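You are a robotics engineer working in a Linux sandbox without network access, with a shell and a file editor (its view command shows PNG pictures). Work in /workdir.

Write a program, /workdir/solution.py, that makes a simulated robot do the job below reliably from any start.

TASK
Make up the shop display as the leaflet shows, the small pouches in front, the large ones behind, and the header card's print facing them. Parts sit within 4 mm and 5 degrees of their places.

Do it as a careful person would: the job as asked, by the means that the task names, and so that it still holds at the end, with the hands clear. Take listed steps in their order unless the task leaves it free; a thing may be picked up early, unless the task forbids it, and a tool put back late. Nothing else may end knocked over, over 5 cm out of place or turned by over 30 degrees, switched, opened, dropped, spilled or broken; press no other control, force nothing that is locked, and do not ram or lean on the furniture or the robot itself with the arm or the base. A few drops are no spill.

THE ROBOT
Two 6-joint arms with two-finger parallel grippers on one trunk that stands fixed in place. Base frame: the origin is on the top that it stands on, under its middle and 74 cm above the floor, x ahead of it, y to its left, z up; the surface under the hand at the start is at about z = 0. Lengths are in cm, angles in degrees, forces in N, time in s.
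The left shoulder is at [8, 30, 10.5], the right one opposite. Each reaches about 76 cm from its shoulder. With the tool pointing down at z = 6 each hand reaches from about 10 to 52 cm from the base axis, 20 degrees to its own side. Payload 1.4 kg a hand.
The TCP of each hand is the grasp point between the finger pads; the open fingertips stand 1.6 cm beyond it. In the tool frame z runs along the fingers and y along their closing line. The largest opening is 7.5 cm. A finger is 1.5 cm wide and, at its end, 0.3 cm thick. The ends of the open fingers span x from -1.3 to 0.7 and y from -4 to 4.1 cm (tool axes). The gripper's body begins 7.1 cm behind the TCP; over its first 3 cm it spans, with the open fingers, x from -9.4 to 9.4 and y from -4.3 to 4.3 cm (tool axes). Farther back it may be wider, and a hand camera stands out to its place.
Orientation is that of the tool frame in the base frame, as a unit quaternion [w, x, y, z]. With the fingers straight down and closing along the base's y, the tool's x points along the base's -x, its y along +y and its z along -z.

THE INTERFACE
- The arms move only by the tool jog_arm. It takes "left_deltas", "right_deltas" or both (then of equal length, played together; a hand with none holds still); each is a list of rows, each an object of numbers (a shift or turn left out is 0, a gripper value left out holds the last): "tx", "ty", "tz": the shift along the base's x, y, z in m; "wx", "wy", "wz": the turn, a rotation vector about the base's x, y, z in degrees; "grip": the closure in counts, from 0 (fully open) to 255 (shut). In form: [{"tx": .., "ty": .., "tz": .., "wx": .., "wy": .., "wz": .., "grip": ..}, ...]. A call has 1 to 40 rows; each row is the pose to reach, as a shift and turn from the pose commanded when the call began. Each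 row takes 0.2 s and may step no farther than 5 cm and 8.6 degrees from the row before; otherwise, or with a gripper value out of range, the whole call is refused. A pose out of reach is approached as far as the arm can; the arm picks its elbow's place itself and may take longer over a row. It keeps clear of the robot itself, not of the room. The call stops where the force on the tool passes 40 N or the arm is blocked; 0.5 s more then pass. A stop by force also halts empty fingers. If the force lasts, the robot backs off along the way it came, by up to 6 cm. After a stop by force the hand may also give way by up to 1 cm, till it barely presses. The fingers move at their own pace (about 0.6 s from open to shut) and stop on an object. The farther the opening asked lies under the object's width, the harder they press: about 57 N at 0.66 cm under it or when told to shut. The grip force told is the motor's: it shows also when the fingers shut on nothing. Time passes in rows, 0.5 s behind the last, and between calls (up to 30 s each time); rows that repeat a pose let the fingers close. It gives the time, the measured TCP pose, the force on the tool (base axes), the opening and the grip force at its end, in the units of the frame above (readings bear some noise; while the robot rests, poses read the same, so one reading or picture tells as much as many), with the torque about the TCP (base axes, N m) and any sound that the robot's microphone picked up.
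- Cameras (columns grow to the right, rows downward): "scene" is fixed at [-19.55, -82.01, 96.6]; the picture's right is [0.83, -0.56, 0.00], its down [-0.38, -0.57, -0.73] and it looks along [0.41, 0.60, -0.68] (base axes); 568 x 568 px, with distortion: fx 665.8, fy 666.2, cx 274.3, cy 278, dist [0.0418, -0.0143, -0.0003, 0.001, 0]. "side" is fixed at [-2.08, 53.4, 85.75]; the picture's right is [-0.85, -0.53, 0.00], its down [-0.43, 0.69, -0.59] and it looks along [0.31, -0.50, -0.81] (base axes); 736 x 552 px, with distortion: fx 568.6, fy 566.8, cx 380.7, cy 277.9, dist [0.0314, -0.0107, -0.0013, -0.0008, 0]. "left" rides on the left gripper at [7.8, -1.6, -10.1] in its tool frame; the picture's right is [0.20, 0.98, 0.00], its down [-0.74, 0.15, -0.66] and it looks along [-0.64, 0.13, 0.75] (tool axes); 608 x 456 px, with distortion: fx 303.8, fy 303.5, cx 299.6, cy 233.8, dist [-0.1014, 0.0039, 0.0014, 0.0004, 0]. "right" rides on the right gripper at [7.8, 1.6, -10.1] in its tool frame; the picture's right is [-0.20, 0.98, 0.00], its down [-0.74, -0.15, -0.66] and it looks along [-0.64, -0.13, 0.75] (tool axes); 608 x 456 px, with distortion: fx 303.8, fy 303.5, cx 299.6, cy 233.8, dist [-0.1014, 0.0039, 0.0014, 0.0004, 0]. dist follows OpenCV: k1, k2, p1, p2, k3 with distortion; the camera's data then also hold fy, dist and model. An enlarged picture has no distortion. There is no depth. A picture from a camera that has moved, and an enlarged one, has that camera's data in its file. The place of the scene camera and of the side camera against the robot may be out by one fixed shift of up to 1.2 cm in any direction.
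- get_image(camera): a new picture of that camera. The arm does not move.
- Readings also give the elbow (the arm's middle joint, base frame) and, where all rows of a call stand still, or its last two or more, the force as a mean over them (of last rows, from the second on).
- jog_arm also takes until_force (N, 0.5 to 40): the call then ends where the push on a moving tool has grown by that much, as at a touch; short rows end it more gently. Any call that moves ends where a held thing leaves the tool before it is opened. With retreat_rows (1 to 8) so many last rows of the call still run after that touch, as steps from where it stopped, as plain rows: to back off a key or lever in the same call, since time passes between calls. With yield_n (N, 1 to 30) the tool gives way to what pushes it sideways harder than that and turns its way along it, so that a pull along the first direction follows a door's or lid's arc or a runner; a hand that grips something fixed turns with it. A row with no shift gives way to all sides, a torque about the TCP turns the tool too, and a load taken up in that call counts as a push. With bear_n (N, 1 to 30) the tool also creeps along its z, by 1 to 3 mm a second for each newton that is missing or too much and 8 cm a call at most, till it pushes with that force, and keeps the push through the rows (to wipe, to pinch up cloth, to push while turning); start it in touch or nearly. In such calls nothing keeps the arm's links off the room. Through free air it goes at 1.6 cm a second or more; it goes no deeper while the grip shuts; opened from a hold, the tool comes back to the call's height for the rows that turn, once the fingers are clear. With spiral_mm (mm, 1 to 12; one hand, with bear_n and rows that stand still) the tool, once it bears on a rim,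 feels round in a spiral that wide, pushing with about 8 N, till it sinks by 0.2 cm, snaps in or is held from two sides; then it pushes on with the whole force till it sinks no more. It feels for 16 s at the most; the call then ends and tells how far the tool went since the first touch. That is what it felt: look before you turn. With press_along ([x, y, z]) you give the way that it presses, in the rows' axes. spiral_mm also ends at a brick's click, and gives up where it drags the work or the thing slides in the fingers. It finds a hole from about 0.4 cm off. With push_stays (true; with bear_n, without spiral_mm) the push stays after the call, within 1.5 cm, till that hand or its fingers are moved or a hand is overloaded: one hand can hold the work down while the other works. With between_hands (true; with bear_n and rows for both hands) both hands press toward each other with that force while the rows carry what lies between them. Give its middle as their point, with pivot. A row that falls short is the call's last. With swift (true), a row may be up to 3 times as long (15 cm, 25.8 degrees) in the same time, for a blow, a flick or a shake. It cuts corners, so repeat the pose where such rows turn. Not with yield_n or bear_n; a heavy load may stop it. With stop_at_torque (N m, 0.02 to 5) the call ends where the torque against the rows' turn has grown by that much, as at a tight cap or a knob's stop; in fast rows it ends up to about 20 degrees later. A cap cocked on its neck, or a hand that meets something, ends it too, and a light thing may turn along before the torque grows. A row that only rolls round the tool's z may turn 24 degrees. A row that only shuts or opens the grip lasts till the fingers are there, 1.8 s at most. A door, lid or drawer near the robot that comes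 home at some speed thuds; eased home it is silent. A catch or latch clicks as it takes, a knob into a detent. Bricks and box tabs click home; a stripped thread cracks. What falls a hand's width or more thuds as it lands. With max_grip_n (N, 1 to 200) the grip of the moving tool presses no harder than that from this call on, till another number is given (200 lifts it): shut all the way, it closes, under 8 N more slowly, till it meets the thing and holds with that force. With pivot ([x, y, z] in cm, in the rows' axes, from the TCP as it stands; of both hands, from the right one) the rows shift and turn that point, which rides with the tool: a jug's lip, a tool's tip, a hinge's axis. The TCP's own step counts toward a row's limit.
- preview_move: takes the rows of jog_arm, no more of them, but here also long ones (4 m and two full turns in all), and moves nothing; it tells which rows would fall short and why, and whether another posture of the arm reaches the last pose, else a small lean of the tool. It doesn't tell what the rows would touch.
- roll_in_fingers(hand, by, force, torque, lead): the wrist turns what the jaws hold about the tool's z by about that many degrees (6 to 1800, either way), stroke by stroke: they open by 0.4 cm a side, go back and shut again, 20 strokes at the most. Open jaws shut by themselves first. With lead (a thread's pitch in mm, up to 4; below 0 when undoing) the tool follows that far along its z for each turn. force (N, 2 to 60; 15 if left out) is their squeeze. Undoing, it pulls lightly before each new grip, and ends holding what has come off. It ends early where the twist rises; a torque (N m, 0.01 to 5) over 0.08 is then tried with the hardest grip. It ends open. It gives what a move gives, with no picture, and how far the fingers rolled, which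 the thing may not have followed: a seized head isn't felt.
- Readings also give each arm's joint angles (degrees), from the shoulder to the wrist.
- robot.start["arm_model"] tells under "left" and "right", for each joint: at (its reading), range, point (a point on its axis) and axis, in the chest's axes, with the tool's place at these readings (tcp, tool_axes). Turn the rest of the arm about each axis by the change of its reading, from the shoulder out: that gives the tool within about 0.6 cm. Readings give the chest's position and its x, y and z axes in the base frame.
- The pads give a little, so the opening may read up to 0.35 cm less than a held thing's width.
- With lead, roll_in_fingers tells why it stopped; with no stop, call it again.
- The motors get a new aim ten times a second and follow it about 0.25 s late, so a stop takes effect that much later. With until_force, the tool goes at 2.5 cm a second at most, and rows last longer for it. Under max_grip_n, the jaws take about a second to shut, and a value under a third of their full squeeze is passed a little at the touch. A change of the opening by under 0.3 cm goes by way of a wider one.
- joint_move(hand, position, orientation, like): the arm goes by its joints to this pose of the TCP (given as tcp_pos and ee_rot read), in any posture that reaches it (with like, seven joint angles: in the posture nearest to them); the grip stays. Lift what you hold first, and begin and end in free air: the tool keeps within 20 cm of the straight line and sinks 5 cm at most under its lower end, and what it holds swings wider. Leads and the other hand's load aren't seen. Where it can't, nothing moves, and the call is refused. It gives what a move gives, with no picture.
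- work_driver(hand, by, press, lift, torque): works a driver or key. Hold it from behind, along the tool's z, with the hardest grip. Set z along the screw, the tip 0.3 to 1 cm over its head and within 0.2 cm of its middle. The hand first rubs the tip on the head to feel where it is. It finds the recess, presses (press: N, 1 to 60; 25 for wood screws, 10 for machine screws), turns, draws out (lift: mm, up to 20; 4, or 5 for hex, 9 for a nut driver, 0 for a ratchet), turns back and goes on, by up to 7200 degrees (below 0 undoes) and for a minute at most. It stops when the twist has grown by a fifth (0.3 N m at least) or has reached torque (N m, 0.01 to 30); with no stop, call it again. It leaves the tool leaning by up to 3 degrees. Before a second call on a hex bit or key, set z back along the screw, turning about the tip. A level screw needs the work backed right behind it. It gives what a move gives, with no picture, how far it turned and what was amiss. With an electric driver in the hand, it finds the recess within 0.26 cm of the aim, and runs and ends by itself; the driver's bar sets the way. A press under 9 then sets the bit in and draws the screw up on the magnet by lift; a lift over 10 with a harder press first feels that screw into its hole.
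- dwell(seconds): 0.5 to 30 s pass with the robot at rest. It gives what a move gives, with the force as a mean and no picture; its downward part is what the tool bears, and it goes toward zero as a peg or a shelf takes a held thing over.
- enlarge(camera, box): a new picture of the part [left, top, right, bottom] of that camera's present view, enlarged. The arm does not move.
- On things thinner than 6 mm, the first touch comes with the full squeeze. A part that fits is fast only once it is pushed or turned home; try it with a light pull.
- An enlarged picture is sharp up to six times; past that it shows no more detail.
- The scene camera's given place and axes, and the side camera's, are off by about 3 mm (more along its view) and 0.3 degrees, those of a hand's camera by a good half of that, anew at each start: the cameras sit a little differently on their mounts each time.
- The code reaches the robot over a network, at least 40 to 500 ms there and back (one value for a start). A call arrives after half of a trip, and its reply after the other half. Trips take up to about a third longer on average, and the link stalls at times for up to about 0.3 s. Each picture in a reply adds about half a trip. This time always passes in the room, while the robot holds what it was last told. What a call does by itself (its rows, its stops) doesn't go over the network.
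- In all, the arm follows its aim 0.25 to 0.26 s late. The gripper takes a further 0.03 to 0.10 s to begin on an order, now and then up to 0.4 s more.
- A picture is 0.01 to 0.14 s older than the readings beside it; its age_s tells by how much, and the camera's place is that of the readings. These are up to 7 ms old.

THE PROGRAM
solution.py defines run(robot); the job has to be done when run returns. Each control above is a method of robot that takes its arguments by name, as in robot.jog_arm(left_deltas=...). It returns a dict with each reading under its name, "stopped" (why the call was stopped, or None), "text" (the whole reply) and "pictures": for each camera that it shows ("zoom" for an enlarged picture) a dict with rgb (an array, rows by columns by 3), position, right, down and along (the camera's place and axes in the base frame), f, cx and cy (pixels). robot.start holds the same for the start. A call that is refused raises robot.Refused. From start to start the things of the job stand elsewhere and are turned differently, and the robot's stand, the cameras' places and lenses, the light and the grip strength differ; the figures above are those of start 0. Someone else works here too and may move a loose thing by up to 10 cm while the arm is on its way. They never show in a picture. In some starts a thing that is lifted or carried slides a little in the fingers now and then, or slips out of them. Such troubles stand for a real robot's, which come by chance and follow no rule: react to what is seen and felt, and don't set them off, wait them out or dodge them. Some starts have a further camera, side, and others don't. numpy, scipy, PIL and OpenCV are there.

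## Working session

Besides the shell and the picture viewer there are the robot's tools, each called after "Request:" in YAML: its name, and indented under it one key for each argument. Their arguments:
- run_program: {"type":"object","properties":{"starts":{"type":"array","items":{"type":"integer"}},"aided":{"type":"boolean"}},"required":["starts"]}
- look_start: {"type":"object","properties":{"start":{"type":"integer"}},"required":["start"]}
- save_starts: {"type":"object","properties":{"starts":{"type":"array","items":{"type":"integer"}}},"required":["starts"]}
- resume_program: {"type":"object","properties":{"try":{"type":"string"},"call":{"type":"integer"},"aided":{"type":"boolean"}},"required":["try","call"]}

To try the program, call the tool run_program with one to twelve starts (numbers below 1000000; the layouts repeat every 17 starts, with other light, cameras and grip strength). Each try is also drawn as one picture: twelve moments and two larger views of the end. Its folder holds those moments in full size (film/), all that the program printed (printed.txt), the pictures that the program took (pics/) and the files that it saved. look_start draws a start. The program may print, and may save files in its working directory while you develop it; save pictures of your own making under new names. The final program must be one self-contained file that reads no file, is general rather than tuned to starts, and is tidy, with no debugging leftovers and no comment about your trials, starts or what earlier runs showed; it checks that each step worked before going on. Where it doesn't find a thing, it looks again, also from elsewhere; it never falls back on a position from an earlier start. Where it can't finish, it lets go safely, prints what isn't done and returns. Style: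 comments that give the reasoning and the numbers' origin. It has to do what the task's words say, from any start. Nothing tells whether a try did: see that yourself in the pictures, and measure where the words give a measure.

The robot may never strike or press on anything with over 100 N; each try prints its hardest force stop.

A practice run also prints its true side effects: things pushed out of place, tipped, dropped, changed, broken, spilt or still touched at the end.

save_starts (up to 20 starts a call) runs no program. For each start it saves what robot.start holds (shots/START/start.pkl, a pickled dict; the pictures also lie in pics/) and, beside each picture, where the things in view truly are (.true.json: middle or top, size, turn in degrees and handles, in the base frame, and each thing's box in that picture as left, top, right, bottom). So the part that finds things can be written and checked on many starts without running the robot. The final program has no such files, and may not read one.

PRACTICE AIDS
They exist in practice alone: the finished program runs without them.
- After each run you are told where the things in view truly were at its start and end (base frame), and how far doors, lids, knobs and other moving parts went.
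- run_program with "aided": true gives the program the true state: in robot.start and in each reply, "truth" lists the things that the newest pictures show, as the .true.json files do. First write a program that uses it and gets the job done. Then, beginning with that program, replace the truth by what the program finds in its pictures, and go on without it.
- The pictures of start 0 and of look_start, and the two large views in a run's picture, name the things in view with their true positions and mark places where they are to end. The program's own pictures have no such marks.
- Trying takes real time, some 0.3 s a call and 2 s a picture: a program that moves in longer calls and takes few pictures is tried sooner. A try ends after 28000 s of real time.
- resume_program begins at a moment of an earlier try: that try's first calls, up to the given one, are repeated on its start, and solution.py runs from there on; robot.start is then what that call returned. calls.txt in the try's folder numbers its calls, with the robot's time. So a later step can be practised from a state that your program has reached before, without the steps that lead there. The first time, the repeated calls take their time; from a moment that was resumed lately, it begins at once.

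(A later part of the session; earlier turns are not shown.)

```bash
cd /workdir && wc -l src/*.py && cat exp/opt.txt && cat build.py
```

```text
   192 src/a_base.py
   216 src/b_models.py
   243 src/c_vision.py
   250 src/d_find.py
   145 src/e_plan.py
   196 src/f_arm.py
   255 src/g_bench.py
   218 src/h_survey.py
   206 src/i_choose.py
   363 src/j_handle.py
   118 src/k_job.py
  2402 total
{139: {'drop': [('medium orange pouch', 'bring', 0.75)]},
 152: {'scene': 1}, 157: {'scene': 1}}
import sys,glob
parts=[open(f).read().strip('\n') for f in sorted(glob.glob('/workdir/src/*.py'))]+[open(f).read() for f in sys.argv[2:]]
open(sys.argv[1],'w').write('\n\n\n'.join(parts)+'\n')
```

```bash
cd /workdir && cat src/a_base.py src/b_models.py
```

```text
"""Make up the shop display: dividers, pouches and header card, in the leaflet's order.

Lengths are in cm, angles in radians (DEG converts), poses are 4 x 4 matrices in the base frame.
"""
import itertools
from collections import namedtuple
from contextlib import suppress
from functools import cache

import cv2
import numpy as np
from scipy.spatial import ConvexHull
from scipy.spatial.transform import Rotation

DEG = np.pi / 180
UP = np.array([0.0, 0.0, 1.0])
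RNG = np.random.default_rng(0)


class Trouble(Exception):
    """A step didn't go as planned."""


class Surprise(Trouble):
    """Something isn't where it was thought to be, so the table has to be looked over again."""


class NoWay(Trouble):
    """No clear way was found for an arm; it hasn't moved."""


class GiveUp(Exception):
    """Trying again hasn't helped."""


# A picture that shows nothing useful can upset the arithmetic too; that is met like other troubles.
FAULTS = (Trouble, ValueError, LookupError, cv2.error)


# ---------------------------------------------------------------------------------- poses

def rot(vector):
    return cv2.Rodrigues(np.asarray(vector, float))[0]


def rotvec(R):
    return Rotation.from_matrix(R[:3, :3]).as_rotvec()


def pose(R=None, p=(0, 0, 0)):
    T = np.eye(4)
    if R is not None:
        T[:3, :3] = R
    T[:3, 3] = p
    return T


def shift(x=0.0, y=0.0, z=0.0):
    return pose(p=(x, y, z))


def turn(axis, angle):
    """Turn about coordinate axis 0, 1 or 2; an array of angles gives a stack of poses."""
    c, s = np.cos(angle), np.sin(angle)
    T = np.zeros(np.shape(angle) + (4, 4))
    i, j = (axis + 1) % 3, (axis + 2) % 3
    T[..., axis, axis] = T[..., 3, 3] = 1
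    T[..., i, i] = T[..., j, j] = c
    T[..., i, j], T[..., j, i] = -s, s
    return T


def shifts(points):
    """A stack of pure shifts."""
    T = np.tile(np.eye(4), np.shape(points)[:-1] + (1, 1))
    T[..., :3, 3] = points
    return T


def planar(x, y, yaw=0.0):
    return shift(x, y) @ turn(2, yaw)


def heading(T):
    return np.arctan2(T[1, 0], T[0, 0])


def flatten(T):
    return planar(T[0, 3], T[1, 3], heading(T))


def upright(T):
    """The pose with its lean about its own x axis taken out."""
    return T @ turn(0, -np.arcsin(T[2, 1]))


def slant(T):
    """Angle between the frame's z axis and the vertical."""
    return np.arccos(np.clip(T[..., 2, 2], -1, 1))


def inv(T):
    return pose(T[:3, :3].T, -T[:3, :3].T @ T[:3, 3])


def apply(T, points):
    return np.asarray(points, float) @ T[:3, :3].T + T[:3, 3]


def twist(x, centre):
    """Shift by x[:3] and turn by the rotation vector x[3:] about centre."""
    R = rot(x[3:])
    return pose(R, centre + x[:3] - R @ centre)


def difference(A, B):
    """Shift and rotation vector that take pose A to pose B."""
    return np.r_[B[:3, 3] - A[:3, 3], rotvec(B[:3, :3] @ A[:3, :3].T)]


def between(A, B, step=1.0, angle=4 * DEG):
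    """Poses on the straight way from A (left out) to B."""
    d = difference(A, B)
    n = int(max(norm(d[:3]) / step, norm(d[3:]) / angle)) + 1
    return [twist(d * i / n, A[:3, 3]) @ A for i in range(1, n + 1)]


def norm(v):
    return np.linalg.norm(v, axis=-1)


def unit(v):
    return v / (norm(v)[..., None] + 1e-12)


def spread(cm, degrees, frame=None):
    """Covariance of a twist from its standard deviations along and about the frame's axes."""
    root = np.diag(np.r_[np.broadcast_to(cm, 3), np.broadcast_to(degrees, 3) * DEG] + 1e-6)
    if frame is not None:
        root = np.kron(np.eye(2), frame[:3, :3]) @ root
    return root @ root.T


# ----------------------------------------------------------------------------- kinematics
# Link lengths and ranges are those of robot.start["arm_model"]. The six angles here are base,
# shoulder, elbow, wrist pitch, wrist yaw and roll, with the same signs for both arms.

ARM_BASE = {"left": shift(6.0, 30.0, 10.5), "right": shift(6.0, -30.0, 10.5)}
LIMITS = np.array([[-148, 148], [-88, 118], [-88, 85], [-88, 88], [-88, 88], [-118, 118]]) * DEG
JOINT_AXIS = (2, 1, 1, 1, 2, 0)
SHOULDER, UPPER_ARM, FOREARM, WRIST = 2.0, 26.4, (24.5, 6.0), 7.4
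JOINT_STEP = [shift(), shift(SHOULDER), shift(z=UPPER_ARM), shift(FOREARM[0], 0, FOREARM[1]),
              shift(WRIST), shift()]
TOOL_OFFSET = np.array([4.4, 0.0, 16.63])
TOOL_TURN = turn(1, np.pi / 2)


def links(base, q):
    """Frames of the six links and the tool, for one set of angles or a stack of them."""
    T, frames = base, []
    for i in range(6):
        T = T @ JOINT_STEP[i] @ turn(JOINT_AXIS[i], q[..., i])
        frames.append(T)
    return np.stack(frames + [T @ TOOL_TURN @ shift(*TOOL_OFFSET)], -3)


def forward(base, q):
    return links(base, q)[..., 6, :, :]


def inverse(base, T):
    """Angles (elbow up) that give the tool pose T, or a stack of them; NaN if out of reach."""
    wrist = inv(base) @ T @ shift(*-TOOL_OFFSET) @ TOOL_TURN.T
    x, y, z = np.moveaxis(wrist[..., :3, 3], -1, 0)
    swing = np.arctan2(y, x)
    M = turn(2, -swing) @ wrist
    pitch, yaw = np.arctan2(-M[..., 2, 0], M[..., 0, 0]), np.arcsin(np.clip(M[..., 1, 0], -1, 1))
    N = turn(2, -yaw) @ turn(1, -pitch) @ M
    r, h = np.hypot(x, y) - SHOULDER - WRIST * np.cos(pitch), z + WRIST * np.sin(pitch)
    d, fore = np.hypot(r, h), np.hypot(*FOREARM)
    d = np.where((d > 3) & (d < UPPER_ARM + fore - 0.01), d, np.nan)
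    shoulder = np.arctan2(r, h) - np.arccos((UPPER_ARM ** 2 + d * d - fore ** 2) / (2 * UPPER_ARM * d))
    slope = (np.arctan2(UPPER_ARM * np.cos(shoulder) - h, r - UPPER_ARM * np.sin(shoulder))
             + np.arctan2(FOREARM[1], FOREARM[0]))
    return np.stack([swing, shoulder, slope - shoulder, (pitch - slope + np.pi) % (2 * np.pi) - np.pi, yaw,
                     np.arctan2(N[..., 2, 1], N[..., 1, 1])], -1)


def pointing(yaw, tilt=0.0, lean=0.0):
    """Tool with the fingers down and its camera looking toward the heading yaw. tilt swings the
    fingertips toward that heading, lean along their closing line."""
    return turn(2, yaw) @ turn(1, -tilt) @ turn(0, lean) @ turn(1, np.pi)
# ------------------------------------------------------------------- models of the things

TABLE, WOOD, WHITE, NAVY, BLUE, ORANGE, RED, GREEN, UNKNOWN, PAPER, ROOM, INK, BLANK = range(13)
# How each surface differs from the grey table: log brightness, warmth, greenness (see tones).
LOOK = np.array([[0, 0, 0], [0, 0.27, 0.01], [0.3, 0.05, 0], [-0.7, -0.4, -0.05], [-0.4, -0.5, -0.14],
                 [-0.1, 0.52, -0.1], [-0.45, 0.55, -0.29], [-0.2, 0.14, 0.33], [0, 0, 0], [0.4, 0.03, 0]])


def prism(outline, axis, low, high, material=WOOD):
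    """A convex outline (in the other two axes, in their order) drawn out along an axis, as
    eight bounding planes, a material and its edges."""
    n, flat = len(outline), [a for a in range(3) if a != axis]
    corners = np.zeros((2, n, 3))
    corners[:, :, flat] = outline
    corners[0, :, axis], corners[1, :, axis] = sorted((low, high))
    following = np.roll(corners, -1, 1)
    planes = np.tile([0.0, 0.0, 0.0, 1e3], (8, 1))
    normals = unit(np.cross(following[0] - corners[0], np.eye(3)[axis]))
    normals *= np.sign(((corners[0] - corners[0].mean(0)) * normals).sum(1))[:, None]
    planes[:n] = np.c_[normals, (normals * corners[0]).sum(1)]
    planes[n, [axis, 3]], planes[n + 1, [axis, 3]] = (-1, -min(low, high)), (1, max(low, high))
    edges = np.concatenate([np.stack([corners, following], 2).reshape(-1, 2, 3), corners.swapaxes(0, 1)])
    return planes, material, edges


def block(x, y, z, material=WOOD):
    return prism([(x[0], y[0]), (x[1], y[0]), (x[1], y[1]), (x[0], y[1])], 2, *z, material)


class Solid:
    """A thing made of prisms. If its front is given, that is the material of its -y faces."""

    def __init__(self, parts, front=None):
        self.planes = np.array([part[0] for part in parts], np.float32)
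        self.materials = np.array([part[1] for part in parts])
        self.edges = np.concatenate([part[2] for part in parts])
        self.low, self.high = self.edges.min((0, 1)), self.edges.max((0, 1))
        self.front = front

    def lines(self, eye):
        return self.edges

    def skin(self, step):
        """Rows of point, normal times area and material, spread over its bounding box."""
        rows = []
        for axis, side in itertools.product(range(3), (-1, 1)):
            count = np.maximum(np.rint((self.high - self.low) / step), 1)
            count[axis] = 1
            size = (self.high - self.low) / count
            material = self.front if self.front is not None and (axis, side) == (1, -1) else self.materials[0]
            if np.delete(size, axis).min() > 2 * CARD:
                for index in np.ndindex(*count.astype(int)):
                    point = self.low + (np.add(index, 0.5) + side * np.eye(3)[axis] / 2) * size
                    rows.append([*point, *(side * np.eye(3)[axis] * size.prod() / size[axis]), material])
        return np.array(rows)

    def cast(self, eye, rays):
        """Distance (inf for a miss), material and normal where the rays first meet it."""
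        normals = self.planes[..., :3].swapaxes(0, 1)
        slope = (normals.reshape(-1, 3) @ rays.T.astype(np.float32)).reshape(8, -1, len(rays))
        slope[np.abs(slope) < 1e-7] = 1e-7
        t = (self.planes[..., 3].T - normals @ eye.astype(np.float32))[..., None] / slope
        enter, leave = np.where(slope < 0, t, -1e9), np.where(slope > 0, t, 1e9).min(0)
        first = enter.max(0)
        first = np.where((first < leave) & (first > 0), first, np.inf)
        part, ray = first.argmin(0), np.arange(len(rays))
        normal, material = normals[enter[:, part, ray].argmax(0), part], self.materials[part]
        if self.front is not None:
            material = np.where(normal[:, 1] < -0.9, self.front, material)
        return first[part, ray], material, normal


class Round:
    """A thing of stacked cones round z; the profile lists (z, radius, material from there up)."""

    def __init__(self, profile):
        self.z, self.r, self.materials = (np.array(column) for column in zip(*profile))
        self.slope = np.diff(self.r) / np.diff(self.z)
        self.low = np.array([-self.r.max(), -self.r.max(), self.z[0]])
        self.high = np.array([self.r.max(), self.r.max(), self.z[-1]])

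    def lines(self, eye):
        """Its rings, and the two outlines of each cone as seen from the eye."""
        def at(i, angle):
            return np.stack(np.broadcast_arrays(self.r[i] * np.cos(angle), self.r[i] * np.sin(angle), self.z[i]), -1)

        rings = at(np.arange(len(self.z))[:, None], np.linspace(0, 2 * np.pi, 37))
        cone = np.arange(len(self.slope))
        cosine = (self.r[:-1] + self.slope * (eye[2] - self.z[:-1])) / np.hypot(eye[0], eye[1])
        cone = cone[np.abs(cosine) < 1]
        angles = np.arctan2(eye[1], eye[0]) + np.arccos(cosine[cone]) * np.array([[-1], [1]])
        return np.concatenate([np.stack([rings[:, :-1], rings[:, 1:]], 2).reshape(-1, 2, 3),
                               np.stack([at(cone, angles), at(cone + 1, angles)], 2).reshape(-1, 2, 3)])

    def skin(self, step):
        rows = []
        for z0, z1, r0, r1, material in zip(self.z, self.z[1:], self.r, self.r[1:], self.materials):
            rings = max(round(np.hypot(z1 - z0, r1 - r0) / step), 1)
            for u in (np.arange(rings) + 0.5) / rings:
                z, r = z0 + u * (z1 - z0), r0 + u * (r1 - r0)
                count = max(round(2 * np.pi * r / step), 2)
                for angle in (np.arange(count) + len(rows) * 0.618) * 2 * np.pi / count:
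                    out = np.array([np.cos(angle), np.sin(angle), 0])
                    normal = ((z1 - z0) * out + (r0 - r1) * UP) * 2 * np.pi * r / count / rings
                    rows.append([*(r * out + z * UP), *normal, material])
        return np.array(rows)

    def cast(self, eye, rays):
        k, r = self.slope[:, None], (self.r[:-1] + self.slope * (eye[2] - self.z[:-1]))[:, None]
        a = (rays[:, :2] ** 2).sum(1) - (k * rays[:, 2]) ** 2
        b = rays[:, :2] @ eye[:2] - r * k * rays[:, 2]
        with np.errstate(invalid="ignore", divide="ignore"):
            t = (-b - np.sqrt(b * b - a * (eye[:2] @ eye[:2] - r * r))) / a
            z = eye[2] + t * rays[:, 2]
            t = np.where((z >= self.z[:-1, None]) & (z <= self.z[1:, None]) & (t > 0), t, np.inf)
        # Shading is too uneven on cloth to be foretold, so no normal is given.
        return t.min(0), self.materials[t.argmin(0)], np.zeros_like(rays)


# Sizes below were measured in close-up pictures.
# Tray frame: origin under its middle, x along it, +y toward the header's slot.
TRAY_X, TRAY_Y, TRAY_HEIGHT, WALL, FLOOR = 13.4, 10.45, 4.4, 0.6, 0.6
GUIDE_Y, CROSS_X, SLOT_Y = (-3.517, 2.817), (-6.4, 0.0, 6.4), 9.65
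ROW_Y, COLUMN_X = (-6.7, -0.35, 6.0), (-9.6, -3.2, 3.2, 9.6)
CARD, DIVIDER_HEIGHT = 0.3, 3.8
# Rack frame: origin under its middle, x along the cards, +y toward the header card.
RACK_FLOOR, RACK_DEPTH, RACK_PITCH = 0.8, 1.5, 3.6
POUCH_RADIUS, POUCH_HEIGHTS = 2.2, (7.1, 8.9, 10.7)
COLOURS = {BLUE: "blue", ORANGE: "orange", RED: "red", GREEN: "green"}
LEAFLET_HALF, LEAFLET_LENGTH, LEAFLET_LEAN, LEAFLET_FOOT = 21.0, 30.3, 30 * DEG, 20.5


def make_tray():
    def lip(back, face, bottom):
        """Cross-section of a rib or wall with a lead-in chamfer on its face."""
        return [(back, bottom), (face, bottom), (face, TRAY_HEIGHT - 0.45),
                (face - np.sign(face - back) * 0.23, TRAY_HEIGHT), (back, TRAY_HEIGHT)]

    x, y, z = TRAY_X - WALL, TRAY_Y - WALL, (0, TRAY_HEIGHT)
    parts = [block((-x, x), (-TRAY_Y, -y), z), block((-x, x), (-y, y), (0, FLOOR)),
             prism(lip(TRAY_Y, y, 0), 0, -x, x), prism(lip(SLOT_Y - 0.5, SLOT_Y - 0.2, FLOOR), 0, -x, x)]
    for end in (-1, 1):
        parts.append(block((end * x, end * TRAY_X), (-TRAY_Y, TRAY_Y), z))
        parts += [prism(lip(guide + side * 0.6, guide + side * 0.2, FLOOR), 0, end * x, end * (x - 0.6))
                  for guide in GUIDE_Y for side in (-1, 1)]
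    parts.append(block((-x, x), (-TRAY_Y - 0.004, -TRAY_Y), (0.6, 3.9), WHITE))
    parts += [block((column - 2.9, column + 2.9), (-TRAY_Y - 0.008, -TRAY_Y), (1.05, 3.45), colour)
              for column, colour in zip(COLUMN_X, COLOURS)]
    return Solid(parts)


def make_divider(half, slots, slots_up, material):
    """Card frame: origin in the middle of the lower edge, x along it, z up."""
    top, root, mouth = DIVIDER_HEIGHT, DIVIDER_HEIGHT - 1.95, DIVIDER_HEIGHT - 0.44
    outlines, ends = [[(-half, 0), (half, 0), (half, root), (-half, root)]], [-half, *slots, half]
    for a, b in zip(ends, ends[1:]):
        left = [(a, top), (a, root)] if a == -half else [(a + 0.4, top), (a + 0.19, mouth), (a + 0.19, root)]
        right = [(b, root), (b, top)] if b == half else [(b - 0.19, root), (b - 0.19, mouth), (b - 0.4, top)]
        outlines.append(left + right)
    return Solid([prism([(x, z if slots_up else top - z) for x, z in outline], 1, -CARD / 2, CARD / 2, material)
                  for outline in outlines])


def make_rack():
    parts = [block((-7.4, 7.4), (-10.2, 10.2), (0, RACK_FLOOR))]
    for y, end, side in itertools.product((np.arange(6) - 2.5) * RACK_PITCH, (-1, 1), (-1, 1)):
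        parts.append(block((end * 4.7, end * 6.8), (y + side * 0.2, y + side * 0.8), (RACK_FLOOR, RACK_FLOOR + RACK_DEPTH)))
    return Solid(parts)


def make_pouch(height, colour):
    """Pouch frame: origin in the middle of its foot, z up. The white band and the gathered top
    are alike in all sizes."""
    top = [(4.14, 2.19, WHITE), (1.86, POUCH_RADIUS, colour), (1.35, 2.1, colour), (1.0, 1.84, colour),
           (0.55, 0.85, colour), (0.01, 0.9, colour), (0, 0, colour)]
    return Round([(0, 0, colour), (0.01, 1.86, colour), (0.3, 2.17, colour)]
                 + [(height - below, radius, material) for below, radius, material in top])


def make_leaflet():
    """Leaflet frame: origin under the middle of its lower edge, x away from the reader."""
    x, z = LEAFLET_LENGTH * np.sin(LEAFLET_LEAN), LEAFLET_LENGTH * np.cos(LEAFLET_LEAN)
    return Solid([prism([(-0.3, 0.1), (0.1, 0), (x + 0.1, z), (x - 0.3, z + 0.1)], 1, -LEAFLET_HALF, LEAFLET_HALF, PAPER)])


TRAY, RACK, LEAFLET = make_tray(), make_rack(), make_leaflet()
LONG = make_divider(12.7, CROSS_X, True, WOOD)
SHORT = make_divider(9.4, (-3.167, 3.167), False, WHITE)
HEADER = Solid([block((-12.6, 12.6), (-CARD / 2, CARD / 2), (0, 16.5))], front=NAVY)
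# The cards as they stand in the rack; the tall header leans back by 3 degrees.
RACKED = [(card, shift(0, (i - 2.5) * RACK_PITCH, RACK_FLOOR) @ turn(0, -3 * DEG * (card is HEADER)))
          for i, card in enumerate([SHORT] * 3 + [LONG] * 2 + [HEADER])]


# The mast between the arms, as rods (end, end, radius).
MAST = [((0, 0, 0), (0, 0, 6), 5.5), ((1, 0, 9), (-15, 0, 54), 2.4), ((-15.5, 0, 55), (-17.5, 0, 62), 3.3)]


def cast(things, eye, rays):
    """Distance, material and normal of what each ray meets first among (solid, pose) pairs."""
    distance, material = np.full(len(rays), np.inf), np.full(len(rays), TABLE)
    normal = np.zeros_like(rays)
    for solid, T in things:
        origin, local = apply(inv(T), eye), rays @ T[:3, :3] + 1e-9
        t = (np.stack([solid.low - 0.01, solid.high + 0.01]) - origin)[:, None] / local
        near = np.flatnonzero(t.min(0).max(1) < np.minimum(t.max(0).min(1), distance))
        if len(near):
            t, m, n = solid.cast(origin, local[near])
            nearer = t < distance[near]
            hit = near[nearer]
            distance[hit], material[hit], normal[hit] = t[nearer], m[nearer], n[nearer] @ T[:3, :3].T
    return distance, material, normal


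def moved(M, things):
    return [(solid, M @ T) for solid, T in things]
```

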